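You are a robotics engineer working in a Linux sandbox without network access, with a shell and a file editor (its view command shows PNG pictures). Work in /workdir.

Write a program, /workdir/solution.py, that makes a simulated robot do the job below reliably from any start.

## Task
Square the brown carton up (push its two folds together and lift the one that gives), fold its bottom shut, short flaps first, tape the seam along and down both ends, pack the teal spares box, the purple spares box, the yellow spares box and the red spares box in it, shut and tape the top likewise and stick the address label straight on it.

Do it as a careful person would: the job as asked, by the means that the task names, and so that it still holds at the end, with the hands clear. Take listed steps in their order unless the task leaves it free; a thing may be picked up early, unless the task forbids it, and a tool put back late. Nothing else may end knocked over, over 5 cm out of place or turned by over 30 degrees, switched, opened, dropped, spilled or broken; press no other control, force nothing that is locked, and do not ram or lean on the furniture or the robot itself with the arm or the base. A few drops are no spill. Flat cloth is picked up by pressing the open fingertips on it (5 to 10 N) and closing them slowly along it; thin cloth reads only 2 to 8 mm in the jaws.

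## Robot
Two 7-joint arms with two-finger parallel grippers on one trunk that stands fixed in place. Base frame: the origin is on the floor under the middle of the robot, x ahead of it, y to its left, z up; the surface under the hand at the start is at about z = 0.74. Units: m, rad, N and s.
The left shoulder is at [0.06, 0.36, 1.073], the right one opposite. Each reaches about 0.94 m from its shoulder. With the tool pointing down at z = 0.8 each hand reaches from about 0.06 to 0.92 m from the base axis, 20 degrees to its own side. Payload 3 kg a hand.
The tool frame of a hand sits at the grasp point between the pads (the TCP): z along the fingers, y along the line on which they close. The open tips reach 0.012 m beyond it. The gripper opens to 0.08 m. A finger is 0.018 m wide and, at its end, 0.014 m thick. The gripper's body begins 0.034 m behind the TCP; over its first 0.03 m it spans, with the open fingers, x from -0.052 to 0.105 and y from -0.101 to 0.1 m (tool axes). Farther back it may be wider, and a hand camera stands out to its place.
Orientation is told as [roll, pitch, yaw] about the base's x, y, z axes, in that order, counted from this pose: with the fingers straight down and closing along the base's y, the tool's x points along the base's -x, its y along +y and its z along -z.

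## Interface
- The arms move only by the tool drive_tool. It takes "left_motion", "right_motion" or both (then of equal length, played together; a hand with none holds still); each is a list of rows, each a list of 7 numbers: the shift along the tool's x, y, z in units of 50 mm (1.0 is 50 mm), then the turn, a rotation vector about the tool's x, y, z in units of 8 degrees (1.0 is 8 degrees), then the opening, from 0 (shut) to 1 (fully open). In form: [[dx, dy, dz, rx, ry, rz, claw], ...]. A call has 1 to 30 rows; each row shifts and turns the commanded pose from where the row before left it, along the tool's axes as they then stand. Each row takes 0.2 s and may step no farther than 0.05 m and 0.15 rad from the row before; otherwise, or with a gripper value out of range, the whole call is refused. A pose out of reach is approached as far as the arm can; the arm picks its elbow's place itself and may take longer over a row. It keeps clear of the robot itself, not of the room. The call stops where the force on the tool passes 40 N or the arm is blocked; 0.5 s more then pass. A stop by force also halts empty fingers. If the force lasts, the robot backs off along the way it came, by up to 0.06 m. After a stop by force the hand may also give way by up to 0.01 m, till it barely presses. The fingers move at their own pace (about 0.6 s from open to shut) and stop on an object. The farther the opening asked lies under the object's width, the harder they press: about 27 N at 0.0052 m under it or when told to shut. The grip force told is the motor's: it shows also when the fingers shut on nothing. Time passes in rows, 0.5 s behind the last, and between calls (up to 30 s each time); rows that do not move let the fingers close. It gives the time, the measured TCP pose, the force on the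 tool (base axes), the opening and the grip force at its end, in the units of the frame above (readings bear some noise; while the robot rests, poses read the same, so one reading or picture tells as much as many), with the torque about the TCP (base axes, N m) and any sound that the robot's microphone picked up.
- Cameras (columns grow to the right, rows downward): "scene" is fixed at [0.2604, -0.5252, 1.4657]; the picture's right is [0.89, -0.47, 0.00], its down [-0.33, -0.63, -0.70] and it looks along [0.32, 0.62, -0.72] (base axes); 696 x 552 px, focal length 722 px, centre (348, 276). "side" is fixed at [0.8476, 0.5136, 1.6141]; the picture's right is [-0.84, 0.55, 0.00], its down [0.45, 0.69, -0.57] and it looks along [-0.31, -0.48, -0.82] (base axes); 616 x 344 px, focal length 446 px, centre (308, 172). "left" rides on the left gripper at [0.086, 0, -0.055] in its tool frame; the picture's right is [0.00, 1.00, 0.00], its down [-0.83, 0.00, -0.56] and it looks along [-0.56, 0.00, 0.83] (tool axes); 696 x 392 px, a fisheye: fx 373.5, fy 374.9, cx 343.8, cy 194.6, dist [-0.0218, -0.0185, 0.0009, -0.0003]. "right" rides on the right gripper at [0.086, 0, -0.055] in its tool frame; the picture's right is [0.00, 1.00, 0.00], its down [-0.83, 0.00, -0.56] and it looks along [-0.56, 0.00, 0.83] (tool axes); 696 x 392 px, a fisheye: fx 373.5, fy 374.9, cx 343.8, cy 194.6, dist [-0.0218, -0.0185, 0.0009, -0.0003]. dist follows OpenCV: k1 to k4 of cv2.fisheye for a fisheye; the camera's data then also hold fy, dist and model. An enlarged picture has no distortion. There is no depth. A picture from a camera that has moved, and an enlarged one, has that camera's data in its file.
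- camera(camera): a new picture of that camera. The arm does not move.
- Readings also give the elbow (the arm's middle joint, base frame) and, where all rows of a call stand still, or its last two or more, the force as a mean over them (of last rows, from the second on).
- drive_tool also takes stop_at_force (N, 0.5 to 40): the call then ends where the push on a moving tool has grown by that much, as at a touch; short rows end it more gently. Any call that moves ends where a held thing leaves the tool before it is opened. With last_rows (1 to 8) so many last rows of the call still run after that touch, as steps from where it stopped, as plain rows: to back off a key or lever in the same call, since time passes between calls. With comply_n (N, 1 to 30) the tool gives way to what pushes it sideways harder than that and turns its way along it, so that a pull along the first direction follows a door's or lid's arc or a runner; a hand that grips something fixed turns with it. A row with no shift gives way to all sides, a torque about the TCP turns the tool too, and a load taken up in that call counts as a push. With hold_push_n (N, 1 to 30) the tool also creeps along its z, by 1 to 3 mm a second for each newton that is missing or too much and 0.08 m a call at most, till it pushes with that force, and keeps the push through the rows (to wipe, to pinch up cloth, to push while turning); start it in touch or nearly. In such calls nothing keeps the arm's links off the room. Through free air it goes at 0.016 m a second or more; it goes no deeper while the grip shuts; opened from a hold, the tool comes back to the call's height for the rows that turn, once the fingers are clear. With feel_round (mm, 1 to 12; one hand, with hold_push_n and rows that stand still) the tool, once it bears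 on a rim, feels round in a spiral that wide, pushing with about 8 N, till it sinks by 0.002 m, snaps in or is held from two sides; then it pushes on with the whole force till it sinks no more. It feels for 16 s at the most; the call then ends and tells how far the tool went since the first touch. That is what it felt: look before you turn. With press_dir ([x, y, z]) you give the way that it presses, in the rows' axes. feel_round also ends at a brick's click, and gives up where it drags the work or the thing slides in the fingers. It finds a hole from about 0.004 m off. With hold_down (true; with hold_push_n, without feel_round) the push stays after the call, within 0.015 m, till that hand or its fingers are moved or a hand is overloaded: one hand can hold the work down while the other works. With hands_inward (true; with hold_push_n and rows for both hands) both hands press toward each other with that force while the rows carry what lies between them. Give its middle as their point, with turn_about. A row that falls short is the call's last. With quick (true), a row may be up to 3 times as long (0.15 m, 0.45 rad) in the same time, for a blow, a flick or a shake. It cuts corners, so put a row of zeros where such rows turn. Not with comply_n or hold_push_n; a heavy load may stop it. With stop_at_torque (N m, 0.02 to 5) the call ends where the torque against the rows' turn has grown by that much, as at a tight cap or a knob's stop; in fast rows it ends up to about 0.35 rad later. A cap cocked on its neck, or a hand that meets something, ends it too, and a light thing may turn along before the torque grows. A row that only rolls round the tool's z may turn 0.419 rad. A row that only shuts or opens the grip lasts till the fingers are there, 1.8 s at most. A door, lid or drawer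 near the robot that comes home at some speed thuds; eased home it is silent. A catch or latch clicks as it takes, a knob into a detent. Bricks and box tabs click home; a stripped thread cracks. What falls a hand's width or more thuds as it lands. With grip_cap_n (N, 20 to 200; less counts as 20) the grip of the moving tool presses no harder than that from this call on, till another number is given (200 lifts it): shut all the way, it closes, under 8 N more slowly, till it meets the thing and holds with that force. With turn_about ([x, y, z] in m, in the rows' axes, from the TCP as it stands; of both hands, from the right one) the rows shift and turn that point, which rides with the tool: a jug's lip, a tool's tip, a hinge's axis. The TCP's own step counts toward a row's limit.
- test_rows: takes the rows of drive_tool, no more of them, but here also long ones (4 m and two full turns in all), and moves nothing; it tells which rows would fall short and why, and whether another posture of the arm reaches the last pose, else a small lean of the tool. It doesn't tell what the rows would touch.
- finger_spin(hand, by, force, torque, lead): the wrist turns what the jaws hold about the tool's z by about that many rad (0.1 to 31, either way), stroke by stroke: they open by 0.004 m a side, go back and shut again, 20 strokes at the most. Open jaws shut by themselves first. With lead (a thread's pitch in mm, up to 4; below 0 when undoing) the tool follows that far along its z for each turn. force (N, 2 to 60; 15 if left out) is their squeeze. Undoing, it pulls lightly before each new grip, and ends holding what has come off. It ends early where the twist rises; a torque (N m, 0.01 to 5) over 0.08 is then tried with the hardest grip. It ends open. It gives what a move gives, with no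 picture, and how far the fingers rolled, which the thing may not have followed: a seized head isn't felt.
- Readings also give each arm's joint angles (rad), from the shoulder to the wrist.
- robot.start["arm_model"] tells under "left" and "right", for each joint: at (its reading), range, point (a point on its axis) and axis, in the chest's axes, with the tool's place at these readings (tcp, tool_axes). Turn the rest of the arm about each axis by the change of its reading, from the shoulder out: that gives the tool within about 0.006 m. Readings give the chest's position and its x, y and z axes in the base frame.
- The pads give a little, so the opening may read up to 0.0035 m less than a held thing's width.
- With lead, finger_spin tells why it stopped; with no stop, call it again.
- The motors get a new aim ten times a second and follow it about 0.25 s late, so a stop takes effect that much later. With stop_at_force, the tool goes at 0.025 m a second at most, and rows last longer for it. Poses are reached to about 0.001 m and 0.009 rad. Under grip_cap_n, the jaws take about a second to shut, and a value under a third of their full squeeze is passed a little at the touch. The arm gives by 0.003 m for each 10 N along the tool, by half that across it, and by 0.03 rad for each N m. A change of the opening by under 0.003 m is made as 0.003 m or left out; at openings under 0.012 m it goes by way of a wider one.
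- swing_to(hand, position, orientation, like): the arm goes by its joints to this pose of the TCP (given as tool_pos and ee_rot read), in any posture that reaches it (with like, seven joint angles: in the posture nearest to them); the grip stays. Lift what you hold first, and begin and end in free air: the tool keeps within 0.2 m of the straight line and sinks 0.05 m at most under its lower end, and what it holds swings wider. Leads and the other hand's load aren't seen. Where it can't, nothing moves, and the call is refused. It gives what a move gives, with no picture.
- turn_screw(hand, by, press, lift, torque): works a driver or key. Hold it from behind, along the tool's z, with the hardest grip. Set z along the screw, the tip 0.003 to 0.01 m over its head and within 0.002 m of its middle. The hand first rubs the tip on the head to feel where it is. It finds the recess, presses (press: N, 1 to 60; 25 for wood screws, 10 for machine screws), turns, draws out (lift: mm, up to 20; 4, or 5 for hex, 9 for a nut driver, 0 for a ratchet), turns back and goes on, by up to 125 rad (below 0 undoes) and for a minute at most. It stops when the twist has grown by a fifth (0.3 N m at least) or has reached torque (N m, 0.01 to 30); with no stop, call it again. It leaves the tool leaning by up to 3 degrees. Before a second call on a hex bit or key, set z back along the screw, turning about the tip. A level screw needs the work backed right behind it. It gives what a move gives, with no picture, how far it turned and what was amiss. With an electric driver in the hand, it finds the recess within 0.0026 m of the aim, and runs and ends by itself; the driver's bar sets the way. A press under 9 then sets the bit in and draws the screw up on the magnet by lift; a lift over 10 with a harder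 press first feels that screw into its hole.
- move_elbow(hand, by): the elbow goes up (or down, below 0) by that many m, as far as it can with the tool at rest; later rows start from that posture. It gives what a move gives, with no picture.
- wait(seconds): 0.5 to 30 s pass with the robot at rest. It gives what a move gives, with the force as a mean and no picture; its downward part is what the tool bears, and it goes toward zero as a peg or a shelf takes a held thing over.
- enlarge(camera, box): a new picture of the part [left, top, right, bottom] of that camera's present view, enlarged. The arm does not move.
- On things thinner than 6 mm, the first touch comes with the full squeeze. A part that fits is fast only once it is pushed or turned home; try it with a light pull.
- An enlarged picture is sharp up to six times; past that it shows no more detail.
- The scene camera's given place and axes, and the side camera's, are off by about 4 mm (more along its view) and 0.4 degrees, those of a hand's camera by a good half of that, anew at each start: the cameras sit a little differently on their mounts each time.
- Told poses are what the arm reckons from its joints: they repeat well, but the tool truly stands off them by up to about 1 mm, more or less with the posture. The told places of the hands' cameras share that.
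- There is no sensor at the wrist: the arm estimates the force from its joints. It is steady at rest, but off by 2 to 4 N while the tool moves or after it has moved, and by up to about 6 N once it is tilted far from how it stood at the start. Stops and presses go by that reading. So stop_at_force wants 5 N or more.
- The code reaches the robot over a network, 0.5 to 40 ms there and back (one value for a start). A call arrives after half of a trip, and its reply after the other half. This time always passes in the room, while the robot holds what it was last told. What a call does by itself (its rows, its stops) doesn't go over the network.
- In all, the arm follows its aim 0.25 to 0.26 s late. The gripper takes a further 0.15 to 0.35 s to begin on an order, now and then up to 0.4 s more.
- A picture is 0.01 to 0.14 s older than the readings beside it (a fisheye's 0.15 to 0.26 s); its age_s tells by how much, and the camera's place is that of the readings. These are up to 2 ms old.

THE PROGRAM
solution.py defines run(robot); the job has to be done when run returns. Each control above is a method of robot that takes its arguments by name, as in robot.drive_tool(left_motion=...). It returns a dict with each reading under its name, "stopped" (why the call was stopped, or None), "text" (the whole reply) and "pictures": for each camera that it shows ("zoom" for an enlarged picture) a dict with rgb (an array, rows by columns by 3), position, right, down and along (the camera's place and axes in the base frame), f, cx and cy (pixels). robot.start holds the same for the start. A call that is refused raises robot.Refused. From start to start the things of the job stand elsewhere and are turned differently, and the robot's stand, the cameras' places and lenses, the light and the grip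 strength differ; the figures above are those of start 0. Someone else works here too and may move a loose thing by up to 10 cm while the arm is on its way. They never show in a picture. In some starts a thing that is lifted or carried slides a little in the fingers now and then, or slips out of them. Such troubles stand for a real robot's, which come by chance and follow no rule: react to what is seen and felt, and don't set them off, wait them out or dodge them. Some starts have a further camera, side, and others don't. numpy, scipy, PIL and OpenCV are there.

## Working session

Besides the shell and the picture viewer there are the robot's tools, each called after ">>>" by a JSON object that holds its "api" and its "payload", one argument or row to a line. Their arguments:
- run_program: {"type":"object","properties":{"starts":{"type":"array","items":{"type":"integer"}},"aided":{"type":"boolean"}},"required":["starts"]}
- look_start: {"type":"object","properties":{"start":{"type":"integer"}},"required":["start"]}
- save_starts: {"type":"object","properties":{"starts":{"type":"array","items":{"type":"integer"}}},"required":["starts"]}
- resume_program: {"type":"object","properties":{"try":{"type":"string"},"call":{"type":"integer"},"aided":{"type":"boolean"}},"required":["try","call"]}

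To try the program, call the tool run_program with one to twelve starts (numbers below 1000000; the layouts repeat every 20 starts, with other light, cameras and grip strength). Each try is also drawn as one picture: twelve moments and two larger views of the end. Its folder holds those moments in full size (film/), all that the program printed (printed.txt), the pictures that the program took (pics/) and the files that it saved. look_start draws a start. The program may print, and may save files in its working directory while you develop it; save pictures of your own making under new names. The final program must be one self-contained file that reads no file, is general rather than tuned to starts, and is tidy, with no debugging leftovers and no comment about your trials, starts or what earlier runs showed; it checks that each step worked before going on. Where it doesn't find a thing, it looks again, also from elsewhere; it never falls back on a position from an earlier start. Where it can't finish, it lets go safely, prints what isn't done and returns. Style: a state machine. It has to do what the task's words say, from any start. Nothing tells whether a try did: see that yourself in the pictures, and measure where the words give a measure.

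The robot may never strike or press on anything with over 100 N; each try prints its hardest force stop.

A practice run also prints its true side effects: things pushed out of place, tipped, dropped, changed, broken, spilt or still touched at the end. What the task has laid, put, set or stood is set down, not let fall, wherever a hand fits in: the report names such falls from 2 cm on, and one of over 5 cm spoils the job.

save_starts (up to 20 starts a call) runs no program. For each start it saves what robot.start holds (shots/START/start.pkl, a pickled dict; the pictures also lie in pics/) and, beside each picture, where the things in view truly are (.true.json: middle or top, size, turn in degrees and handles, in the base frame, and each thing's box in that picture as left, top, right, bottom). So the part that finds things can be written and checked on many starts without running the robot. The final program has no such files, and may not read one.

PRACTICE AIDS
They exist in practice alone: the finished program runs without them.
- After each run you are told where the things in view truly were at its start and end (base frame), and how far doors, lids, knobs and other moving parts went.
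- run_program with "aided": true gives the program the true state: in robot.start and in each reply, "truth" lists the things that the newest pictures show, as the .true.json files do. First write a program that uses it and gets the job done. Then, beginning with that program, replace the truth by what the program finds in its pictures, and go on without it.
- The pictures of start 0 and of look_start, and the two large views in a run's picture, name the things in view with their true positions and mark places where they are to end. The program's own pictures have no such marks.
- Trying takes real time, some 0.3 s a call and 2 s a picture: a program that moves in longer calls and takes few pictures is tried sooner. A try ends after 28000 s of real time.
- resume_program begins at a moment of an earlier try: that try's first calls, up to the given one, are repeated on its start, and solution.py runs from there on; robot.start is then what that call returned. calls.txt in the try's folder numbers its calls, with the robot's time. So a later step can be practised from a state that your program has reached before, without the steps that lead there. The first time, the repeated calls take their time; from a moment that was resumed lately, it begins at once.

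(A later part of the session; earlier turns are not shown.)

```bash
cd /workdir; cat src/p3_*.py
```

```text
# -------------------------------------------------------------------- things

HALF_LENGTH, HALF_WIDTH = 0.112, 0.082  # to the middle of the carton's boards
HALF_HEIGHT = 0.051                     # to the hinges of the long flaps
SHORT_DROP = 0.004                      # the short flaps are hinged this much lower
FLAP = 0.08
SKIN = 0.00175                          # half the thickness of the board
BOX_SIZES = {'teal': (0.075, 0.05, 0.04), 'purple': (0.07, 0.046, 0.042),
             'yellow': (0.048, 0.048, 0.032), 'red': (0.065, 0.04, 0.025)}
LABEL_LENGTH, LABEL_WIDTH = 0.114, 0.076
FEEDER_HEIGHT = 0.075
HANDLE = vec(-0.028, -0.017, 0.029)     # these five in the frame of the lying gun
ROLL = vec(0.037, 0.008, 0.029)
ROLLER = vec(0.141, -0.050, 0.029)
NOSE = vec(0.1535, -0.05, 0.0)
BUTT = vec(-0.136, -0.017, 0.029)
ROLLER_RADIUS = 0.0125


def lattice(x, y, z):
    return np.stack(np.meshgrid(x, y, z), -1).reshape(-1, 3)


def rim(x, y, z, count=3):
    """Points along the sides of a level rectangle with half sizes x and y."""
    corners = rectangle(-x, x, -y, y)
    steps = np.arange(count)[:, None, None] / count
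    return level((corners + steps * (np.roll(corners, 1, 0) - corners)).reshape(-1, 2), z)


class FlatCarton(Thing):
    """The carton as it comes; its folds lie at y = +-0.19."""

    yaws = np.arange(-60, 61, 3)
    blocks = [(-0.132, 0.132, -0.192, 0.192, 0.013)]
    middle = 0.0

    def parts(self):
        panels = [(0.0505, -0.192, 0.192, 0.008), (0.1313, -0.187, 0.027, 0.0135),
                  (0.13, 0.033, 0.187, 0.007), (0.1313, -0.027, 0.187, 0.005)]
        return [('brown', np.array([level(rectangle(-x, x, y0, y1), z)
                                    for x, y0, y1, z in panels]))]

    def marks(self):
        return [('brown', rim(0.122, 0.182, 0.01, 8))]


class Carton(Thing):
    """The squared carton, standing or lying with its working end towards the robot.

    Its further values are its skew and how far the four flaps of that end
    (two short, two long) are folded in. The other end is shut or stands open.
    """

    yaws = np.arange(-90, 90, 3)

    def __init__(self, frame, lying, shut, short=0.0, long=0.0, loose=10.0):
        self.lying, self.shut = lying, shut
        self.shape = [(0.0, 4.0)] + [(angle, loose) for angle in (short, short, long, long)]
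        super().__init__(*frame.origin[:2], frame.yaw)
        self.below = HALF_HEIGHT + (SKIN if shut else FLAP)
        self.middle = HALF_LENGTH + SKIN if lying else self.below
        above = HALF_HEIGHT + SKIN + FLAP * cos(min(short, long))
        x, y = HALF_LENGTH + SKIN, HALF_WIDTH + SKIN - FLAP * sin(min(long, 0))
        self.blocks = [(-above, self.below, -y, y, 2 * x) if lying
                       else (-x, x, -y, y, self.below + above)]

    @property
    def skew(self):
        return self.values[3]

    @property
    def flaps(self):
        return self.values[4:]

    @property
    def top(self):
        """The frame in the middle of the upper end, at the long flaps' hinges."""
        return self.frame.moved(z=self.middle + HALF_HEIGHT)

    def placed(self, points):
        if self.lying:
            points = points @ ry(-90).T
            points[..., 1] += (points[..., 2] + self.middle) * np.tan(np.radians(self.skew))
        else:
            points = points + points[..., 1:2] * vec(np.tan(np.radians(self.skew)), 0, 0)
        return points + self.middle * UP

    def parts(self):
        faces = []
        for k, out in enumerate((vec(1, 0, 0), vec(-1, 0, 0), vec(0, 1, 0), vec(0, -1, 0))):
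            away, half = (HALF_LENGTH, HALF_WIDTH) if k < 2 else (HALF_WIDTH, HALF_LENGTH)
            hinge, along = HALF_HEIGHT - SHORT_DROP * (k < 2), np.cross(UP, out)
            outer, wide, narrow = out * (away + SKIN), along * (half + SKIN), along * (half - 0.004)
            strips = [(outer - hinge * UP, 2 * hinge * UP, wide),
                      (outer + hinge * UP,
                       FLAP * (UP * cos(self.flaps[k]) - out * sin(self.flaps[k])), narrow)]
            if not self.shut:
                strips.append((outer - hinge * UP, -FLAP * UP, narrow))
            faces += [[a - w, a + w, a + run + w, a + run - w] for a, run, w in strips]
        if self.shut:
            faces.append(level(rectangle(-HALF_LENGTH, HALF_LENGTH, -HALF_WIDTH, HALF_WIDTH),
                               -HALF_HEIGHT))
        return [('brown', self.placed(np.array(faces)))]

    def marks(self):
        x, y = HALF_LENGTH - 0.004, HALF_WIDTH - 0.004
        heights = [0.006 - self.below, 0.0, HALF_HEIGHT - 0.006]
        if abs(self.flaps).max() < 20:
            heights.append(HALF_HEIGHT + FLAP - 0.015)
        return [('brown', self.placed(np.concatenate([rim(x, y, z, 2) for z in heights])))]


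class Box(Thing):
    """A spares box; its size is along x, y and z."""

    yaws = np.arange(-90, 90, 10)

    def __init__(self, colour, size):
        super().__init__()
        self.colour, self.size = colour, vec(*size)

    @property
    def blocks(self):
        x, y, z = self.size
        return [(-x / 2, x / 2, -y / 2, y / 2, z)]

    def stances(self):
        """The box lying on each of its faces."""
        x, y, z = BOX_SIZES[self.colour]
        return [Box(self.colour, size) for size in ((x, y, z), (x, z, y), (y, z, x))]

    def at(self, x, y, yaw):
        moved = Box(self.colour, self.size)
        moved.values[:] = moved.prior[:] = x, y, yaw
        return moved

    def parts(self):
        *sides, height = self.blocks[0]
        return [(self.colour, prism(rectangle(*sides), 0, height))]

    def marks(self):
        x, y, z = self.size
        return [(self.colour, rim(x / 2 - 0.005, y / 2 - 0.003, z - 0.004))]


class Label(Thing):
    """The label on its feeder; x points from its free end into the feeder."""

    yaws = np.arange(-180, 180, 6)
    blocks = [(-0.04, 0.086, -0.06, 0.06, FEEDER_HEIGHT),
              (-0.057, 0.0, -0.038, 0.038, FEEDER_HEIGHT)]

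    def parts(self):
        x, y = LABEL_LENGTH / 2, LABEL_WIDTH / 2
        return [('white', level(rectangle(-x, x, -y, y), FEEDER_HEIGHT)[None])]

    def marks(self):
        around = [(x, y) for x in (-0.01, 0.02, 0.05, 0.075) for y in (-0.048, 0.048)]
        around += [(0.072, y) for y in (-0.025, 0, 0.025)]
        return [('white', rim(0.051, 0.033, FEEDER_HEIGHT)),
                ('dark', level(np.array(around), FEEDER_HEIGHT))]


class Gun(Thing):
    """The tape gun on its side; x points from its handle to its roller."""

    yaws = np.arange(-180, 180, 5)
    blocks = [(-0.153, -0.02, -0.028, -0.006, 0.046), (-0.017, 0.091, -0.022, 0.038, 0.058),
              (0.007, 0.067, -0.046, 0.062, 0.058), (0.09, 0.154, -0.063, 0.0, 0.058)]

    def parts(self):
        y = HANDLE[1]
        return [('orange', prism(circle(ROLL, 0.054), 0.007, 0.0555)),
                ('red', level(circle(ROLL, 0.038), 0.0555)[None]),
                ('red', prism(rectangle(-0.1515, -0.022, y - 0.01, y + 0.01), 0.013, 0.045))]

    def marks(self):
        handle = np.c_[np.linspace(-0.145, -0.035, 8), np.full(8, HANDLE[1])]
        return [('orange', level(circle(ROLL, 0.046, 10), 0.055)),
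                ('red', level(circle(ROLL, 0.028, 6), 0.055)), ('red', level(handle, 0.04))]


class FallenGun(Gun):
    """The gun after a fall. Its further values are its pitch (nose down) and its roll."""

    stances = [(0, 0), (0, 180), (-21, -90), (-7, 90), *product((25, 50), (0, 180, 90, -90))]
    hull = np.concatenate([level(circle(ROLL, 0.054), z) for z in (0.0, 0.056)]
                          + [lattice([0.152], (-0.06, -0.04), (0.0, 0.058)),
                             lattice([-0.1515], (-0.027, -0.007), (0.013, 0.045))])

    def __init__(self, pitch, roll):
        self.shape = [(pitch, 12.0), (roll, 12.0)]
        super().__init__()

    @property
    def pitch(self):
        return self.values[3]

    @property
    def side(self):
        """The way that the side faces which is uppermost when it lies right."""
        return self.frame.R @ ry(self.pitch) @ rx(self.values[4]) @ UP

    def placed(self, points):
        attitude = ry(self.pitch) @ rx(self.values[4])
        return points @ attitude.T - (self.hull @ attitude[2]).min() * UP

    @property
    def on_edge(self):
        return abs(wrap(self.values[4], 180)) > 55

    def point(self, point):
        return self.frame(*self.placed(point))

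    def parts(self):
        roll, core, handle = super().parts()
        if self.side[2] < -0.3:
            core = 'red', core[1] - 0.0485 * UP
        return [(colour, self.placed(faces)) for colour, faces in (roll, core, handle)]

    def marks(self):
        return [(colour, self.placed(level(points[:, :2], ROLL[2])))
                for colour, points in super().marks()]

    def likeness(self, views):
        handle = self.frame.to_base(self.marks()[-1][1])
        return self.support * np.nan_to_num(share(views, 'red', handle)).mean()


class Leaflet(Thing):
    """The leaflet that leans back behind the work; its foot lies along y."""

    yaws = np.arange(-30, 31, 3)
    blocks = [(0.51 * (z - 0.033), 0.25, -0.21, 0.21, z) for z in np.linspace(0.033, 0.265, 8)]

    @staticmethod
    def on_sheet(points):
        return np.c_[points[:, 0] * sin(27), points[:, 1], points[:, 0] * cos(27)]

    def parts(self):
        return [('white', self.on_sheet(rectangle(0, 0.297, -0.21, 0.21))[None])]

    def marks(self):
        along = np.linspace(-0.2, 0.2, 11)
        sides = np.array([(0.035, -1), (0.035, 1), (0.07, -1), (0.07, 1)])
        return [('white', self.on_sheet(np.r_[np.c_[0 * along + 0.008, along], sides * (1, 0.203)])),
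                ('dim', self.on_sheet(np.r_[np.c_[0 * along - 0.012, along], sides * (1, 0.222)]))]


class Wall(Thing):
    """The wall to the left of the table, with a margin."""

    blocks = [(-1.0, 2.0, -0.028, 1.0, 1.0)]

    def measure(self, views):
        """Its foot is where the views grow lighter most steeply."""
        along, across = np.arange(0.42, 0.6, 0.01), np.arange(0.48, 0.8, 0.004)
        points = lattice(along, across, [TABLE]).reshape(len(across), -1, 3)
        light = sum(np.median(sample(view.light, view.project(points)), axis=1) for view in views)
        self.values[1] = across[2 + np.argmax(light[4:] - light[:-4])]


def tape_shows(views, top):
    """True if tape covers the seam from both sides, all along and down both ends."""
    wall, across = HALF_LENGTH + SKIN, top.R[:, 1]
    stations = [(top(x), UP) for x in np.linspace(-0.1, 0.1, 9)]
    stations += [(top(s * wall, 0, -down), s * top.R[:, 0])
                 for s in (1, -1) for down in (0.015, 0.024, 0.033)]

    def contrast(view, point, s):
        bands = point + s * np.linspace((0.004, 0.036), (0.013, 0.055), 5)[..., None] * across
        tape, board = np.median(sample(view.saturation, view.project(bands)), axis=0)
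        return abs(tape - board)

    def faces(view, point, normal):
        sight = view.picture['position'] - point
        return sight @ normal > 0.25 * np.linalg.norm(sight)

    return all(any(contrast(view, point, s) > 0.07 for view in views if faces(view, point, normal))
               for point, normal in stations for s in (1, -1))


def area_inside(view, carton, box):
    """How much of a box's colour a view from above shows in the open carton."""
    points = lattice(np.arange(-0.1, 0.101, 0.004), np.arange(-0.072, 0.073, 0.004), [0.06])
    return np.nansum(share([view], box.colour, carton.frame.to_base(points))) * 0.004 ** 2


class Held(Thing):
    """A thing in a hand.

    Its values tell how it has slid along the tool's axes, turned about the
    tool's y, and sprung about its z.
    """

    def __init__(self, thing, hand, grasp, width):
        super().__init__()
        self.values, self.prior = np.zeros((2, 5))
        self.spread = vec(0.005, 0.001, 0.005, 10, 3)
        self.thing, self.hand, self.grasp, self.width = thing, hand, grasp, width
        self.pose = grasp[:2]
        self.shapes = [(colour, (thing.frame.to_base(faces) - grasp.p) @ grasp.R)
                       for colour, faces in thing.parts()]

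    @property
    def frame(self):
        return self

    def to_base(self, points):
        in_tool = points @ (ry(self.values[3]) @ rz(self.values[4])).T + self.values[:3]
        return in_tool @ self.pose[1].T + self.pose[0]

    def parts(self):
        return self.shapes

    def follow(self, views, pose):
        """Fit it to views taken with the hand at pose. It stays as it was if that fails."""
        self.pose, before = pose, self.values.copy()
        guesses = [(0, turn) for turn in (0, 20, -20, 40, -40)]
        long_handle = isinstance(self.thing, Gun)       # one view shows no short slide along it
        if long_handle:
            guesses += [(x - before[0], 0) for x in np.arange(-0.12, 0, 0.01)]
        for slide, turn in guesses:
            self.values[:] = self.prior[:] = before + (slide, 0, 0, turn, 0)
            self.spread[0] = 0.0001 if long_handle and len(views) == 1 and not slide else 0.005
            fit([self], views, reaches=(24, 12, 6, 3))
            if self.support > FOUND:
                return
        self.values[:] = before

    def corrected(self, goal):
        """The goal that holds the thing as goal would, had it not slid."""
        x, _, z, turn, _ = self.values
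        R = goal.R @ ry(-turn)
        return Goal(goal.p - R @ vec(x, 0, z), R, 0.0)
```

```bash
cd /workdir; cat src/p4_*.py
```

```text
# ------------------------------------------------------------ room for a hand

ROOM = 0.006                            # the least gap between a hand and a thing
HAND_BODY = np.concatenate([
    lattice((-0.022, 0, 0.022), np.linspace(-0.101, 0.101, 21), [-0.034]),
    lattice((-0.022, 0, 0.022), np.linspace(-0.101, 0.101, 11), (-0.07, -0.105)),
    lattice((-0.052, -0.038, 0.035), np.linspace(-0.03, 0.03, 7), (-0.036, -0.07, -0.105)),
    lattice(np.linspace(0.05, 0.11, 6), (-0.015, 0, 0.015), (-0.043, -0.081)),
    *[level(circle(vec(0, 0), 0.048, 10), z) for z in (-0.13, -0.16, -0.19, -0.22, -0.25)]])
ARM_UNDERSIDE = np.concatenate([level(circle(vec(0, 0), 0.09, 8), -0.02),
                                level(circle(vec(0, 0), 0.05, 8), -0.065)])


def hand_points(goals):
    """Points on a hand's surface at each of these goals."""
    clouds = []
    for p, R, grip in goals:
        fingers = [(x, s * (grip * OPENING / 2 + y), z) for x in (-0.009, 0.009) for s in (1, -1)
                   for y, z in ((0, TIP), (0.014, TIP), (0.018, -0.008), (0.026, -0.025))]
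        clouds.append(np.concatenate([HAND_BODY, fingers]) @ R.T + p)
    return np.concatenate(clouds)


def body_points(thing):
    """Points that fill a thing's lower part."""
    return thing.frame.to_base(np.concatenate([
        lattice(np.linspace(x0, x1, int((x1 - x0) / 0.02) + 2),
                np.linspace(y0, y1, int((y1 - y0) / 0.02) + 2), [0.005, min(height, 0.08)])
        for x0, x1, y0, y1, height in thing.blocks]))


def clearance(points, things):
    """The least distance from the points to the things; below 0 inside one."""
    least = 1.0
    for thing in things:
        x, y, z = thing.frame.to_local(points).T.copy()
        for x0, x1, y0, y1, height in thing.blocks:
            outside = np.array([np.maximum(x0 - x, x - x1), np.maximum(y0 - y, y - y1), z - height])
            depth = outside.max(axis=0).min()
            if depth < least:
                distance = np.linalg.norm(np.maximum(outside, 0), axis=0).min()
                least = min(least, depth if depth < 0 else distance)
    return least


def swept(pairs):
    return hand_points([goal for pair in pairs for goal in pair])


# --------------------------------------------------------- poses of the hands

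FINGER_EDGE = vec(0.009, 0.0, TIP)      # the fingertips' edge on the camera's side


def pair(goal_of, *args):
    """The goals of both hands; goal_of takes +1 for the left one, -1 for the right."""
    return goal_of(1, *args), goal_of(-1, *args)


def leaning(s, lean, twist):
    """Tool axes leaning out to side s; twist 90 has the camera inside, -90 outside."""
    return rx(-s * lean) @ rz(s * twist) @ DOWN


def on_fold(s, flat, angle, roll, corner, sink):
    """Fingertips on a fold, with the walls opened to angle and the long one raised by roll."""
    own, other = (roll, angle - roll) if s > 0 else (angle - roll, roll)
    length, under = (0.22, 0.002) if s > 0 else (0.16, 0.007 + sink)
    squeeze = np.interp(angle, [2, 8, 20, 40, 70], [0.013, 0.011, 0.004, 0.002, 0.001])
    R = flat.R @ leaning(s, np.clip(other - 28, 0, 52), -s * 90)
    y = corner + s * (length * cos(own) + 2 * SKIN * sin(max(own, other)) - squeeze)
    z = 2 * SKIN * max(cos(own), cos(other)) + length * sin(own)
    return Goal(flat(0, y, z) - R @ (FINGER_EDGE * (-s, 1, 1) - under * UP), R, 0.6)


OVERBEND = 135                          # the creases give only when bent well past square
LYING_CORNER = 0.09


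def squaring_approach(flat):
    def beside(s, gap, height):
        goal = on_fold(s, flat, 2, 0, -0.03, 0)
        return goal._replace(p=goal.p + flat.R @ vec(0, s * (0.013 + gap), height))
    return [pair(beside, *place) for place in ((0.008, 0.12), (0.008, 0.03), (0.004, 0.0))]


def squaring_arc(flat, angles):
    return [pair(on_fold, flat, angle, np.interp(angle, [16, 60, 180], [0, 30, 90]),
                 np.interp(angle, [40, 70, 130], [-0.03, -0.005, LYING_CORNER]),
                 np.interp(angle, [60, OVERBEND], [0, 0.003])) for angle in angles]


def squaring_lay_down(flat):
    pairs = []
    for u in np.linspace(0, 1, 26)[1:]:
        angle = np.interp(u, [0, 0.4, 1], [OVERBEND, 108, 93])
        short = np.interp(u, [0, 0.4, 1], [OVERBEND / 2, 45, 12])
        pairs.append(pair(on_fold, flat, angle, angle - short, LYING_CORNER, 0.003))
    return pairs


def squaring_release(flat):
    left, right = squaring_lay_down(flat)[-1]
    return [(left._replace(p=flat(0, y, z) - left.R @ (FINGER_EDGE * (-1, 1, 1))),
             right._replace(p=right.p + flat.R @ vec(0, -away, up)))
            for y, z, away, up in ((0.082, 0.2225, 0.04, 0.0), (0.1, 0.226, 0.04, 0.01),
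                                   (0.11, 0.25, 0.04, 0.08))]


def squaring_sweep(flat):
    pairs = (squaring_approach(flat) + squaring_arc(flat, np.linspace(2, OVERBEND, 14))
             + squaring_lay_down(flat)[::4] + squaring_release(flat))
    return swept(pairs)


def over_side(s, carton):
    """Halfway between fingers down and a hold on the carton's side."""
    return Goal(carton.frame(0, s * 0.17, carton.middle + 0.2),
                carton.frame.R @ leaning(s, 30, 60), 1.0)


def on_side(s, top, gap, above=0.0):
    """Fingertips from above on a long wall, a little under its upper edge."""
    R = top.R @ leaning(s, 33, -90)
    return Goal(top(0, s * (HALF_WIDTH + SKIN + gap), above - 0.03) - R @ (FINGER_EDGE * (-1, 1, 1)), R, 1.0)


class Turn:
    """A quarter turn of the carton between both hands, near side up."""

    def __init__(self, grip, swing, slope=12.0, late=0.0):
        self.grip = grip                # the fingertips' x and z from the walls' middle
        self.swing, self.slope = swing, slope
        self.late = late                # the share of the turn that keeps the first yaw

    def hold(self, s, middle, yaw, turned, gap, swing=None):
        axes = rz(yaw) @ ry(turned)
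        R = axes @ ry(self.swing if swing is None else swing) @ leaning(s, 90 - self.slope, 90)
        tips = middle + axes @ vec(self.grip[0], s * (HALF_WIDTH + SKIN + gap), self.grip[1])
        return Goal(tips - R @ FINGER_EDGE, R, 1.0)

    def at(self, carton, turned, gap, above=0.0, swing=None):
        middle = carton.frame(z=carton.middle + above)
        return pair(self.hold, middle, carton.frame.yaw, turned, gap, swing)

    def carry(self, start, end, gap):
        pairs = []
        for u in np.linspace(0, 1, 19):
            middle = start.frame() + u * (end.frame() - start.frame())
            middle[2] += 0.012 + end.middle * sin(90 * u) + start.middle * cos(90 * u)
            yaw = np.interp(u, [self.late, 1], [start.frame.yaw, end.frame.yaw])
            pairs.append(pair(self.hold, middle, yaw, 90 * u, gap))
        return pairs

    def sweep(self, start, end):
        """Points of all the room that the hands and the carton need."""
        pairs = [self.at(start, 0, 0.025), *self.carry(start, end, 0)[::3], self.at(end, 90, 0.025)]
        return np.concatenate([swept(pairs), body_points(start), body_points(end)])


STAND_UP = Turn((-0.005, 0.025), -50)
LAY_DOWN = Turn((-0.045, 0.0), -35)
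SET_UPRIGHT = Turn((-0.035, 0.045), -90, slope=15, late=0.6)


def on_flap(hinge, out, angle, radius, R, face, gap, grip):
    """Fingertips on a flap folded in by angle; face +1 is its outer face, -1 its inner."""
    along = UP * cos(angle) - out * sin(angle)
    normal = face * (out * cos(angle) + UP * sin(angle))
    stand = 0.009 * abs(normal @ R[:, 0]) + (0.014 + grip * OPENING / 2) * abs(normal @ R[:, 1])
    return Goal(hinge + radius * along + (SKIN + stand + gap) * normal - TIP * R[:, 2], R, grip)


def on_short_flap(s, top, angle, gap=0.0, above=0.0):
    R = top.R @ (ry(4) @ rz(-123) if s > 0 else ry(-10) @ rz(57)) @ DOWN
    radius = np.interp(angle, [0, 90, 130, 160], [0.06, 0.05, 0.04, 0.036])
    return on_flap(top(s * HALF_LENGTH, 0, above - SHORT_DROP), top.R @ vec(s, 0, 0),
                   angle, radius, R, 1, gap, 0.0)


def on_long_flap(s, top, angle, gap=0.0, above=0.0):
    R = top.R @ leaning(s, np.interp(angle, [0, 90], [35, 28]), -90)
    radius = np.interp(angle, [-20, 0, 90], [0.065, 0.058, 0.05])
    return on_flap(top(0, s * HALF_WIDTH, above), top.R @ vec(0, s, 0),
                   angle, radius, R, 1, gap, 1.0)


def in_long_flap(s, top, angle, gap=0.0, above=0.0):
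    return on_flap(top(0, s * HALF_WIDTH, above), top.R @ vec(0, s, 0),
                   angle, 0.06, top.R @ leaning(s, 15, -90), -1, gap, 1.0)


def grip_depth(box, packing):
    """The tall boxes go in first and are taken at the top, as the hand cannot go deeper."""
    return 0.002 if packing and box.size[2] > 0.035 else 0.007


def box_grasps(box, packing):
    """Goals that hold a box; for packing, across its width and off its middle."""
    for quarter in range(4):
        yaw = box.frame.yaw + 90 * quarter
        length, width = box.size[quarter % 2], box.size[1 - quarter % 2]
        if abs(wrap(yaw - easy_yaw('left', box.frame()))) > 155 or width > (length if packing else 0.071):
            continue
        spare = length / 2 - 0.01
        choices = ([(PACKING_TILT, min(spare, 0.054 - length / 2))] if packing
                   else product((0, -20, 20, 40), (0, 0.7 * spare, -0.7 * spare)))
        for tilt, back in choices:
            place = box.frame(z=box.size[2] - grip_depth(box, packing)) - back * rz(yaw)[:, 0]
            yield Goal(place, rz(yaw) @ ry(tilt) @ DOWN, min(1.0, (width + 0.018) / OPENING))


PACKING_TILT = 6


def backed(goal, distance):
    return goal._replace(p=goal.p - distance * goal.R[:, 2])


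def carried(goal, before, after):
    """The goal that holds a thing at its new place as goal held it at the old."""
    turn = after.frame.R @ before.frame.R.T
    return Goal(after.frame() + turn @ (goal.p - before.frame()), turn @ goal.R, goal.grip)


def box_presses(box, shift):
    """Goals that press the shut fingertips on a box's top, far back so that it does not tip."""
    behind = -np.sign(np.round(box.frame.R.T @ shift, 3)) * (box.size / 2 - 0.004)
    for tilt, yaw in product((0, -25, 25, -45), (0, 45, -45, 90, -90)):
        R = rz(yaw) @ ry(tilt) @ DOWN
        tips = box.frame(*behind[:2], box.size[2] - 0.002 + 0.009 * sin(abs(tilt)))
        yield Goal(tips - TIP * R[:, 2], R, 0.0)


def flat_places(flat):
    """Places for the flat carton at which both wrists can square it, the nearest first."""
    yaw = np.clip(flat.yaw, -4, 12)
    shifts = sorted(product((0, -0.03, 0.03), np.arange(0, -0.15, -0.01)), key=np.linalg.norm)
    return [Frame(*(flat.origin[:2] + shift), yaw) for shift in shifts]


def on_flat(s, flat):
    """Fingertips pressed on one half of the flat carton."""
    R = flat.R @ leaning(s, 10, -90)
    return Goal(flat(0, s * 0.085, 0.003) - R @ FINGER_EDGE, R, 0.5)


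def within_reach(box):
    return 0.43 < box.values[0] < 0.78 and box.values[1] > 0


def arm_points(goals, hand='left'):
    """Points on a hand and on the underside of its wrist at each of these goals."""
    clouds = [hand_points(goals)]
    for goal in goals:
        joint, axis = backed(goal, 0.21).p, goal.R[:, 2]
        inward = vec(0.2, SIDE[hand] * 0.33, 1.3) - joint
        inward -= (inward @ axis) * axis
        for distance in (0.02, 0.09, 0.16):
            clouds.append(joint + distance * inward / np.linalg.norm(inward) + ARM_UNDERSIDE)
    return np.concatenate(clouds)


def best_grasp(box, packing, obstacles, least=0.004):
    """The grasp that keeps best clear of the obstacles, or None."""
    best, best_score = None, -np.inf
    for goal in box_grasps(box, packing):
        if any(apart(goal, failed) < 0.015 for failed in box.failed_grasps):
            continue
        points = arm_points([backed(goal, distance) for distance in (0, 0.03, 0.07, 0.13)])
        lifted = body_points(box) + UP * 0.005 - 0.045 * goal.R[:, 2]
        room = min(clearance(points, obstacles), clearance(lifted, obstacles) + 0.004)
        height = points[:, 2].min() - TABLE
        score = (min(room, height + 0.006, 0.015) - 0.004 * np.hypot(*goal.R[:2, 2])
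                 - 0.1 * np.linalg.norm((goal.p - box.frame())[:2])
                 - 0.00002 * abs(twist('left', goal) + 60) - 0.3 * strain('left', backed(goal, 0.09)))
        if room > least and height > 0.004 and score > best_score:
            best, best_score = goal, score
    return best


Move = namedtuple('Move', 'box moved drag')     # drag: the fingertips' way, or None to lift it


class Room:
    """Plans how to get the boxes off the points that the work needs, and fit to be packed."""

    def __init__(self, points, carton, upright, fixed):
        self.points, self.carton, self.upright, self.fixed = points, carton, upright, fixed

    def faults(self, boxes, moved=None):
        """For each box: 2 if it is in the way, 1 if it could not be packed in its turn."""
        return [2 if clearance(self.points, [box]) < (2 * ROOM if box is moved else ROOM / 2)
                else int(not best_grasp(box, True, [self.upright, *self.fixed, *boxes[k + 1:]],
                                        0.008 if box is moved else 0.004))
                for k, box in enumerate(boxes)]

    def lifts(self, box, obstacles):
        grasp = best_grasp(box, False, obstacles)
        spots = sorted(product(np.arange(0.45, 0.73, 0.03), np.arange(0.14, 0.58, 0.03), (0, -90)),
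                       key=lambda spot: np.hypot(*(spot[:2] - box.values[:2])) - spot[2] / 3000)
        for x, y, yaw in spots if grasp else ():
            moved = box.at(x, y, yaw + box.frame.yaw - twist('left', grasp))
            if (clearance(body_points(moved), obstacles) > 0.02
                    and clearance(self.points, [moved]) > 2 * ROOM
                    and clearance(arm_points([carried(grasp, box, moved)]), obstacles) > ROOM):
                yield Move(box, moved, None)

    def drags(self, box, obstacles):
        least = min(clearance(body_points(box), obstacles) - 0.001, ROOM)
        for distance, heading in product((0.035, 0.06, 0.09), (0, 180, 45, -45, 135, -135, 90, -90)):
            shift = box.frame.R @ rz(heading) @ vec(distance, 0, 0)
            moved = box.at(*(box.values[:2] + shift[:2]), box.frame.yaw)
            way = np.concatenate([body_points(box) + u * shift for u in (0.1, 0.3, 0.6)])
            if (clearance(way, obstacles) > least and within_reach(moved)
                    and clearance(body_points(moved), obstacles) > 0.015):
                for start in box_presses(box, shift):
                    drag = [start, carried(start, box, moved)]
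                    if clearance(arm_points([backed(start, 0.05), *drag]), obstacles) > ROOM:
                        yield Move(box, moved, drag)
                        break

    def moves(self, boxes, which, most=None):
        """The ways to move one of which, each with the boxes as they stand after it."""
        for kind, box in product((self.lifts, self.drags), which):
            others = [other for other in boxes if other is not box]
            for move in islice(kind(box, [self.carton, *self.fixed, *others]), most):
                yield move, [move.moved if other is box else other for other in boxes]

    def next_move(self, boxes):
        """A move that lessens the faults, alone or with one more; None if there is none."""
        faults = dict(zip(boxes, self.faults(boxes)))
        total, worst_first = sum(faults.values()), sorted(boxes, key=faults.get, reverse=True)
        for move, after in self.moves(boxes, worst_first if total else []):
            if sum(self.faults(after, move.moved)) < total:
                return move
        for move, after in self.moves(boxes, worst_first if total else [], most=5):
            awkward = [box for box, fault in zip(after, self.faults(after)) if fault]
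            if any(sum(self.faults(last, second.moved)) < total
                   for second, last in self.moves(after, awkward, most=10)):
                return move
        return None


GUN_HEIGHT = 1.15                       # of the TCP: the hanging gun clears the carton
GUN_STATION = Frame(0.62, -0.39, -63)   # where it hangs between table and carton, far from any edge
FREE_SPOT = GUN_STATION(0.08)           # where a hand has room round a fallen gun
BUTT_TILT = 25


def on_handle(gun, ahead=0.0, above=0.0, grip=0.7):
    return Goal(gun.frame(*(HANDLE + (ahead, 0, above))), gun.frame.R @ DOWN, grip)


def tipped(gun, u):
    """The goal that holds the gun on its way from lying (u = 0) to hanging at its station (1)."""
    frame = between(gun.frame.moved(*HANDLE), GUN_STATION, u)
    R = frame.R @ ry(90 * u)
    nose = TABLE + np.interp(u, [0.55, 0.8], [0.002, 0.017])
    return Goal(at_height(frame(), nose + (R @ (HANDLE - NOSE))[2]), R @ DOWN, 0.0)


def lifting(thing, grasp):
    """The way off the table. The gun leaves it hanging, or it would turn in the fingers."""
    if isinstance(thing, Gun):
        return [tipped(thing, u) for u in np.linspace(0, 1, 10)]
    return [backed(grasp, distance)._replace(grip=0.0) for distance in (0.0, 0.025, 0.06)]


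def butt_arc(nose, pitches, tilts, spin):
    """Goals that hold the handle's end while the gun swings about its nose, which is a Frame."""
    length, half = (NOSE - BUTT)[0], BUTT[2]
    return [Goal(nose(half * sin(pitch) - length * cos(pitch), 0, half * cos(pitch) + length * sin(pitch)),
                 nose.R @ ry(-tilt) @ rz(spin) @ DOWN, 0.0) for pitch, tilt in zip(pitches, tilts)]


def righting(gun, place, tilt, spin):
    """The goals that hang a fallen gun by its handle's end and lay it at its place, right side up.

    It swivels between the fingers, so it can be lowered onto either of its sides.
    """
    grasp = Goal(gun.point(BUTT), gun.frame.R @ ry(-tilt) @ rz(spin) @ DOWN, 0.7)
    nose = Frame(*gun.point(vec(NOSE[0], *BUTT[1:]))[:2], gun.frame.yaw)
    up = butt_arc(nose, np.linspace(max(gun.pitch, 0), 72, 9), np.linspace(tilt, BUTT_TILT, 9), spin)
    nose = place.frame.moved(NOSE[0], BUTT[1])
    down = butt_arc(nose, np.linspace(84, 0, 13), np.linspace(BUTT_TILT, 0, 13),
                    spin + 180 * (gun.side[2] < 0))
    nearer = nose.R[:, 0] * max(nose.origin[0] - 0.72, 0)
    down = [goal._replace(p=goal.p - nearer * min(3 - k / 4, 1)) for k, goal in enumerate(down)]
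    a, b = (goal._replace(p=at_height(goal.p, down[0].p[2] + 0.015)) for goal in (up[-1], down[0]))
    midway = rz((twist('right', a) + twist('right', b)) / 2) @ DOWN
    return [grasp, *up[1:], a, Goal((a.p + b.p) / 2, midway, 0.0), b, *down]


def toppling(gun, place, tilt, spin):
    """The goals that take a gun on its edge by the roll, and lean it over at its place."""
    R = ry(-tilt) @ rz(spin) @ DOWN
    grasp = backed(Goal(gun.point(ROLL), gun.frame.R @ R, 1.0), 0.038)
    hull = (gun.frame.to_base(gun.placed(gun.hull)) - grasp.p) @ grasp.R
    lean = -np.sign(wrap(gun.values[4]))

    def hovering(p, axes, gap):
        return Goal(at_height(p, TABLE + gap - (hull @ axes[2]).min()), axes, 0.0)
    spot = place.frame(*ROLL)
    last = [hovering(spot, place.frame.R @ rx(lean * angle) @ R, 0.01 - angle / 6000)
            for angle in range(0, 49, 12)]
    middle = GUN_STATION(0.04)
    midway = rz((twist('right', grasp) + twist('right', last[0])) / 2) @ DOWN
    return [grasp, *(hovering(*pose, 0.01) for pose in
                     (grasp[:2], (middle, grasp.R), (middle, midway))), *last]


def freeing(gun, yaw):
    """The goals that press the fingertips on a fallen gun's roll and draw it off the carton."""
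    R = rz(yaw) @ leaning(-1, 20, -90)
    top = gun.point(ROLL) + (0.054 if gun.on_edge else 0.028 / abs(gun.side[2])) * UP
    end = at_height(FREE_SPOT, top[2] if gun.on_edge else TABLE + 0.057)
    return [Goal(p + z * UP - R @ FINGER_EDGE, R, 0.0)
            for p, z in ((top, 0.01), (top, -0.006), (end, -0.006))]


def gun_at(top, x, z, slant, y=0.0):
    """The goal that puts the held gun's roller over the seam; slant 0 has the gun hanging."""
    ahead, up = top.R @ vec(sin(slant), 0, -cos(slant)), top.R @ vec(cos(slant), 0, sin(slant))
    arm = ROLLER - HANDLE
    return Goal(top(x, y, z) - arm[0] * ahead - arm[1] * up,
                np.stack([-ahead, up, -np.cross(ahead, up)], 1), 0.0)


def on_seam(top, above):
    """The left hand's fingertips on both long flaps."""
    return Goal(top(-0.03, 0, TIP + above), top.R @ ry(-10) @ DOWN, 0.7)


def beside_seam(top, above):
    """The left hand's fingertips on the left flap, with the hand leaning clear of the gun."""
    R = top.R @ leaning(1, 34, -90)
    return Goal(top(0, 0.067, above) - R @ FINGER_EDGE, R, 1.0)


def gun_points(goal):
    """Points of the hand and of the gun in it."""
    outline = np.concatenate([level(circle(ROLL, 0.055), z) for z in (0, 0.058)])
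    return np.concatenate([hand_points([goal]), (outline - HANDLE) @ (goal.R @ DOWN).T + goal.p])


def pinching(yaw, steep):
    """Tool axes that point along yaw, steep below level, and close over and under."""
    return rz(yaw) @ ry(steep - 90) @ rz(-90) @ DOWN


def label_pinch(label):
    """The way onto the label's free end: the lower finger slips under it and lifts it."""
    R = pinching(label.frame.yaw, 60)
    end, ahead = label.frame(-LABEL_LENGTH / 2, 0, FEEDER_HEIGHT), label.frame.R[:, 0]
    under = end + 0.004 * ahead - 0.011 * UP + 0.022 * (ahead * sin(60) + UP * cos(60))
    under = under - TIP * R[:, 2]
    places = (under - 0.006 * ahead - 0.05 * R[:, 2], under - 0.006 * ahead, under,
              end + 0.042 * ahead - 0.034 * R[:, 2] + 0.003 * UP)
    return [Goal(place, R, 0.55) for place in places]
```

```bash
cd /workdir; sed -n 1,380p src/p5_job.py
```

```text
# ------------------------------------------------------------------- the job

LONG_ANGLES = (-14, 5, 25, 50, 88)      # at which a long flap is looked for
USUAL_PLACE = Frame(0.535, -0.09, 27)   # where both arms reach all round the carton
TAPE_LEG = 0.042                        # how far the tape goes down each end
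PILE_LIMIT = 0.09                       # higher boxes would keep the flaps from shutting
LABEL_OFFSET = 0.039                    # the label's middle lies this far beside the seam
STEPS = ['square the carton up', 'fold its bottom shut', 'tape its bottom', 'pack the boxes',
         'fold its top shut', 'tape its top', 'stick the label on']
MOST_VISITS = {'clear': 18, 'pack': 7, 'tape': 8, 'right_gun': 12}   # without progress; 5 for the other states


class Job:
    """The state machine: each state is a method that returns the next one."""

    def __init__(self, robot):
        self.robot = robot
        self.arms = Arms(robot)
        self.eyes = {hand: Eye() for hand in HANDS}
        self.carton, self.label = FlatCarton(), Label()
        self.leaflet, self.wall, self.gun = Leaflet(), Wall(), Gun()
        self.boxes = [Box(colour, size) for colour, size in BOX_SIZES.items()]
        self.place = USUAL_PLACE
        self.gun_place = None           # where the gun is put down
        self.parked = 0.0               # how far that is to the right of where it belongs
        self.piles = {-1: 0.0, 1: 0.0}  # the heights of the boxes in each half of the carton
        self.held = None
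        self.taped = False              # tape has been laid, but not yet looked at
        self.done = 0                   # how many of the STEPS
        self.visits = Counter()
        self.state = self.survey

    def run(self):
        while self.state:
            if self.gun.dropped and self.may_enter(self.right_gun):
                state = self.right_gun
            elif self.may_enter(self.state):
                state = self.state
            else:
                break
            try:
                self.state = state()
                self.arms.rest(*HANDS)
            except (Trouble, self.robot.Refused) as trouble:
                print(f'{state.__name__}: {trouble}')
                if not self.let_go():
                    break
        undone = ['put the tape gun back'] * bool(self.gun.dropped or self.parked) + STEPS[self.done:]
        if undone:
            print('Not done:', ', '.join(undone))

    def may_enter(self, state):
        """Count a visit; False if the state has been tried too often without progress."""
        visit = state.__name__, self.done // 3, len(self.boxes)
        self.visits[visit] += 1
        return self.visits[visit] <= MOST_VISITS.get(state.__name__, 5)

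    def let_go(self):
        """Put down what is held and take both hands away; False if that fails."""
        arms = self.arms
        for attempt in range(4):
            try:
                arms.wait(1.5)
                arms.settle(*HANDS)
                if self.held and arms.width(self.held.hand) < 0.005:
                    self.held.thing.dropped, self.held, arms.way_back = True, None, {}
                for hand in HANDS:
                    if arms.width(hand) > arms.grip[hand] * OPENING + 0.005 and not self.held:
                        arms.go(hand, Goal(grip=min(arms.width(hand) / OPENING + 0.2, 1.0)), hold=3)
                if attempt % 2 == 0:
                    if arms.way_back:
                        arms.move(**arms.way_back, step=0.01, hold=3)
                    arms.move(**{hand: backed(Goal(*arms.aim[hand]), 0.025) for hand in HANDS
                                 if not (self.held and self.held.hand == hand)}, step=0.01)
                if self.held:
                    self.put_down(self.gun_place if self.held.thing is self.gun else self.held.thing)
                arms.rest(*HANDS)
                return True
            except (Trouble, self.robot.Refused) as trouble:
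                print(f'letting go: {trouble}')
        return False

    # ---- looking

    def shoot(self, *hands):
        return [View(self.robot.camera(camera=hand)['pictures'][hand], self.eyes[hand],
                     self.arms.pose(hand), self.arms.width(hand)) for hand in hands]

    def look(self, **goals):
        self.arms.travel(**{hand: unstretched(hand, goal) for hand, goal in goals.items()}, hold=1)
        return self.shoot(*goals)

    def overview(self, yaw=0):
        views = []
        for ahead, tilt in ((-0.06, 2), (0.13, 20)):
            views += self.look(**{
                hand: viewpoint(Frame(0.55, s * 0.26, yaw)(ahead), 0.53 / cos(tilt), yaw, tilt)
                for hand, s in SIDE.items()})
        return views

    def find(self, thing, views):
        """Fit a thing where it was, else search near there, then everywhere; True if found."""
        if isinstance(thing, Box) and thing.dropped:
            found = [box for box in thing.stances() if self.find(box, views)]
            if found:
                vars(thing).update(vars(max(found, key=lambda box: box.support)))
            return bool(found)
        before = thing.values.copy()
        for radius in (0, 0.13, 3):
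            allowed = around(before, radius)
            if isinstance(thing, Box):
                allowed &= ~around(self.gun.frame(*ROLL), 0.07) & ~around(self.gun.frame(-0.09), 0.08)
            if allowed.any():
                thing.search(views, allowed)
            fit([thing], views)
            if thing.support > (FOUND if radius and not thing.dropped else SURE):
                return True
        thing.values[:] = thing.prior[:] = before
        return False

    def still_there(self, thing, views):
        """Refine a thing's place from close by; True if it has not been moved."""
        before = thing.values.copy()
        fit([thing], views, reaches=(12, 6, 6))
        shift = thing.values - before
        return thing.support > FOUND and np.hypot(*shift[:2]) < 0.008 and abs(shift[2]) < 6

    def locate(self, *things):
        """Find things on the table, looking from other sides for those that are missed."""
        for yaw in (0, 70, -70):
            views = self.overview(yaw)
            things = [thing for thing in things if not self.find(thing, views)]
            if not things:
                return
        for thing in things:
            thing.dropped = isinstance(thing, (Box, Gun))
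        raise Trouble('not found: ' + ', '.join(type(thing).__name__ for thing in things))

    def look_at_carton(self, *guesses):
        """See which of the guesses the carton is, where it is, and how its flaps stand."""
        views, frame = [], self.carton.frame
        for swing in (35, -25):
            views += self.look(**{
                hand: viewpoint(frame(z=guesses[0].middle), 0.45, frame.yaw - s * 90 - swing, 32)
                for hand, s in SIDE.items()})
            found = [guess for guess in guesses if self.find(guess, views)]
            if found:
                self.carton = carton = max(found, key=lambda guess: guess.support)
                if isinstance(carton, Carton) and not carton.lying:
                    for k, angles in ((6, LONG_ANGLES), (7, LONG_ANGLES), (4, (0, 88)), (5, (0, 88))):
                        try_values(carton, views, k, angles, margin=200)
                    fit([carton], views)
                return carton
        raise Trouble('the carton is not as it should be')

    def look_at_flaps(self, *angles):
        """Look at the standing carton, whose flaps should have one of these (short, long) angles."""
        frame, shut = self.carton.frame, self.carton.shut
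        return self.look_at_carton(*(Carton(frame, False, shut, *pair) for pair in angles))

    def come_to_carton(self, left, right):
        """Travel to goals near the carton, and see that it is still there."""
        self.arms.travel(left, right, hold=1)
        if not self.still_there(copy.deepcopy(self.carton), self.shoot(*HANDS)):
            raise Trouble('the carton has moved')

    # ---- picking and placing

    def reach_down(self, hand, grasp):
        arms = self.arms
        arms.settle(hand)
        arms.go(hand, backed(grasp, 0.07))
        if arms.go(hand, grasp, step=0.01, hold=1, touch=12):
            raise Trouble('the fingers met something on the way down')

    def pick_up(self, hand, thing, grasp, width):
        """Shut the fingers on a thing of that width and lift it."""
        arms = self.arms
        arms.go(hand, grasp._replace(grip=0.0), hold=4)
        if not width - 0.005 < arms.width(hand) < width + 0.003:
            arms.go(hand, [grasp, grasp], hold=3)
            raise Trouble(f'the {hand} hand did not get hold of the thing')
        self.held = Held(thing, hand, grasp, width)
        self.check_hold()
        arms.go(hand, lifting(thing, grasp), step=0.015, turn=5.0)

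    def check_hold(self, *views):
        """See that the held thing is still there, and how it has slid in the fingers."""
        hand = self.held.hand
        if self.arms.width(hand) < 0.005:
            raise Trouble(f'the {hand} hand has lost what it held')
        self.held.follow([*views, *self.shoot(hand)], self.arms.pose(hand))

    def check_gun_hold(self, *views):
        self.check_hold(*views)
        held = self.held
        if held.support < 0.4 or abs(held.values[0]) > 0.006 or abs(held.values[3]) > 8:
            raise Trouble('the tape gun has slid in the fingers')

    def put_down(self, place):
        """Set the held thing down so that it lies like place, a thing of its kind."""
        arms, held = self.arms, self.held
        grasp = carried(held.grasp, held.thing, place)
        way = lifting(place, grasp)[::-1]
        here = arms.aim[held.hand][0]
        if held.thing is self.gun:
            if self.carton.frame.to_local(here)[1] > -0.12:
                arms.go('right', [Goal(at_height(here, GUN_HEIGHT)),
                                  way[0]._replace(p=at_height(way[0].p, GUN_HEIGHT))])
            self.check_hold()
            arms.go('right', held.corrected(way[0]), hold=1)
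        else:
            arms.travel(left=way[0]._replace(p=way[0].p + 0.03 * UP), hold=1)
        self.check_hold()
        arms.go(held.hand, [held.corrected(goal) for goal in way[:-1]], step=0.015, turn=5.0)
        arms.go(held.hand, held.corrected(grasp), step=0.005, hold=2, touch=12)
        arms.go(held.hand, Goal(grip=grasp.grip), hold=3)
        self.held = None
        held.thing.values[:] = held.thing.prior[:] = place.values
        arms.go(held.hand, backed(Goal(*arms.aim[held.hand]), 0.08), step=0.02)
        held.thing.dropped = held.thing is self.gun and not self.still_there(self.gun, self.view_gun())

    def view_gun(self):
        return self.look(right=viewpoint(self.gun.frame(-0.02), 0.3, self.gun.frame.yaw + 90, 8))

    def take_box(self, box, packing, obstacles):
        """Take a box with the left hand, after a last look at it."""
        grasp = best_grasp(box, packing, obstacles)
        if grasp is None:
            raise Trouble(f'no room for the hand at the {box.colour} box')
        before = copy.deepcopy(box)
        box.failed_grasps.append(grasp)
        if not self.still_there(box, self.look(left=backed(grasp, 0.13)._replace(grip=1.0))):
            raise Trouble(f'the {box.colour} box has moved')
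        grasp = carried(grasp, before, box)
        self.reach_down('left', grasp)
        self.pick_up('left', box, grasp, box.size[abs(box.frame.R.T @ grasp.R[:, 1]).argmax()])
        box.failed_grasps = []

    def take_gun(self):
        """Take the gun with a finger against its roll, which keeps it from prying the jaws open."""
        arms, gun = self.arms, self.gun
        if gun.dropped:
            raise Trouble('the tape gun does not lie ready')
        views = self.view_gun()
        if not self.still_there(gun, views):
            self.locate(gun)
            raise Trouble('the tape gun has moved')
        if not self.still_there(gun, views + self.look(right=on_handle(gun, -0.012, 0.2, 1.0))):
            raise Trouble('the tape gun has moved')
        if astray(gun.frame, self.gun_place.frame):
            self.gun_place = Gun(*gun.values)
        self.reach_down('right', on_handle(gun, -0.012))
        arms.go('right', Goal(grip=0.34), hold=3)
        arms.go('right', on_handle(gun, 0.005, grip=0.34), step=0.004, hold=1)
        gun.values[:2] = gun.frame(0.005)[:2]
        self.pick_up('right', gun, on_handle(gun), 0.023)

    def shift_gun(self, distance):
        """Set the gun down that much further to the right."""
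        self.take_gun()
        self.gun_place.values[1] -= distance
        self.parked += distance
        self.put_down(self.gun_place)

    # ---- making room

    def fixed(self):
        return [self.label, self.leaflet, self.wall]

    def others(self, box):
        return [*self.fixed(), self.gun, *(other for other in self.boxes if other is not box)]

    def stages(self, place):
        """The carton at a working place: on its open top, on its side and upright."""
        return (Carton(place, lying=False, shut=False),
                Carton(Frame(*place.origin[:2], 8), lying=True, shut=True),
                Carton(place, lying=False, shut=True, long=-15))

    def work_sweep(self, place):
        """Points of the room that the work at a place needs once the carton stands."""
        inverted, lying, upright = self.stages(place)
        taping = gun_at(upright.top, HALF_LENGTH + 0.03, -TAPE_LEG, -8)
        return np.concatenate([LAY_DOWN.sweep(inverted, lying), SET_UPRIGHT.sweep(lying, upright),
                               gun_points(taping), hand_points([beside_seam(upright.top, 0)])])

    def choose_place(self):
        """The working place nearest to the usual one that keeps clear of the fixed things."""
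        def merit(shift):
            place = Frame(*(USUAL_PLACE.origin[:2] + shift), USUAL_PLACE.yaw)
            room = min(clearance(self.work_sweep(place), self.fixed()),
                       clearance(hand_points(label_pinch(self.label)), self.stages(place)[2:]))
            return min(room, 0.015) - 0.05 * np.hypot(*shift), *place.origin[:2]
        _, x, y = max(map(merit, product((0, -0.025, -0.05), np.arange(-0.08, 0.03, 0.02))))
        return Frame(x, y, USUAL_PLACE.yaw)

    def opening_sweep(self, flat):
        """Points of the room that squaring the carton and standing it up need."""
        standing = STAND_UP.sweep(Carton(flat, lying=True, shut=False), self.stages(self.place)[0])
        return np.concatenate([squaring_sweep(flat), standing,
                               body_points(FlatCarton(*flat.origin[:2], flat.yaw))])

    def make_room(self, points):
        """Move the gun or one box out of the way; False if that would not help."""
        if clearance(points, [self.gun]) < ROOM / 2:
            for distance in np.arange(0.02, 0.15, 0.01):
                if clearance(points, [Gun(*(self.gun.values - vec(0, distance, 0)))]) > 2 * ROOM:
                    break
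            self.shift_gun(distance)
            return True
        room = Room(points, self.carton, self.stages(self.place)[2], [*self.fixed(), self.gun])
        move = room.next_move(self.boxes)
        if move and move.drag:
            self.drag(left=move.drag)
        elif move:
            self.take_box(move.box, False, [self.carton, *self.others(move.box)])
            self.put_down(move.moved)
        return move is not None

    def drag(self, **ways):
        """Press the fingertips on a thing and draw it along; each hand has a list of goals."""
        def short_of(k, distance):
            return {hand: backed(way[k], distance) for hand, way in ways.items()}
        self.arms.travel(**short_of(0, 0.05))
        self.arms.move(**short_of(0, 0.008), step=0.01, hold=1)
        self.arms.move(**ways, step=0.004, turn=1.0, hold=1)
        self.arms.move(**short_of(-1, 0.05), step=0.02)

    # ---- states

    def survey(self):
        """Find all things, and learn from several views how the cameras sit."""
        things = [self.carton, self.label, self.leaflet, self.gun, *self.boxes]
        views = self.overview()
        self.wall.measure(views[::2])
        for thing in things:
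            self.find(thing, views)
        for yaw in (-75, 85):
            views += self.look(left=viewpoint(vec(0.58, 0.22, TABLE), 0.38, yaw, 10),
                               right=viewpoint(vec(0.58, -0.3, TABLE), 0.38, yaw, 10))
        missed = [thing for thing in things if not self.find(thing, views)]
        seen = [thing for thing in things if thing not in missed + [self.leaflet]]
        fit(seen, views, self.eyes.values(), (10, 6, 4, 3))
        fit([self.leaflet], views)
        if missed:
            self.locate(*missed)
        self.gun_place = Gun(*self.gun.values)
        self.place = self.choose_place()
        self.arms.resting['right'][1] = self.place.origin[1] - 0.22
        return self.clear

    def find_fallen_gun(self):
        """Search the table for the gun in each of the ways that it may lie."""
        views = self.overview()[1::2] + self.look(right=viewpoint(GUN_STATION(y=0.05), 0.45, -70, 10))
        self.find(self.carton, views)
        guesses = [FallenGun(*stance) for stance in FallenGun.stances]
        for guess in guesses:
            guess.search(views, around(GUN_STATION(), 0.45))
        for yaw in (70, 0):
            fit(guesses, views, reaches=(12, 6))
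            gun = max(guesses, key=lambda guess: guess.likeness(views))
            views += self.look(right=viewpoint(gun.point(HANDLE), 0.35, yaw, 12))
        fit(guesses, views, reaches=(12, 6, 3))
        gun = max(guesses, key=lambda guess: guess.likeness(views))
        if gun.likeness(views) < 0.25:
            raise Trouble('the tape gun is not to be seen')
        return gun

    def right_gun(self):
        """Put the fallen gun back as it lay."""
        arms, place, tried = self.arms, self.gun_place, self.gun.failed_grasps
        gun = self.find_fallen_gun()
        if gun.side[2] > cos(8) and not astray(gun.frame, place.frame, 0.025, 8):
            self.gun = Gun(*gun.values[:3])
            return self.state

        def merit(goals):
            near = [backed(goals[0], 0.1), backed(goals[0], 0.05), *goals[:2]]
            room = clearance(arm_points(near, 'right'), [self.carton, *self.fixed()])
            return (min(room, 0.015) - 0.004 * np.hypot(*goals[0].R[:2, 2]) - 0.015 * (not goals[0].grip)
```

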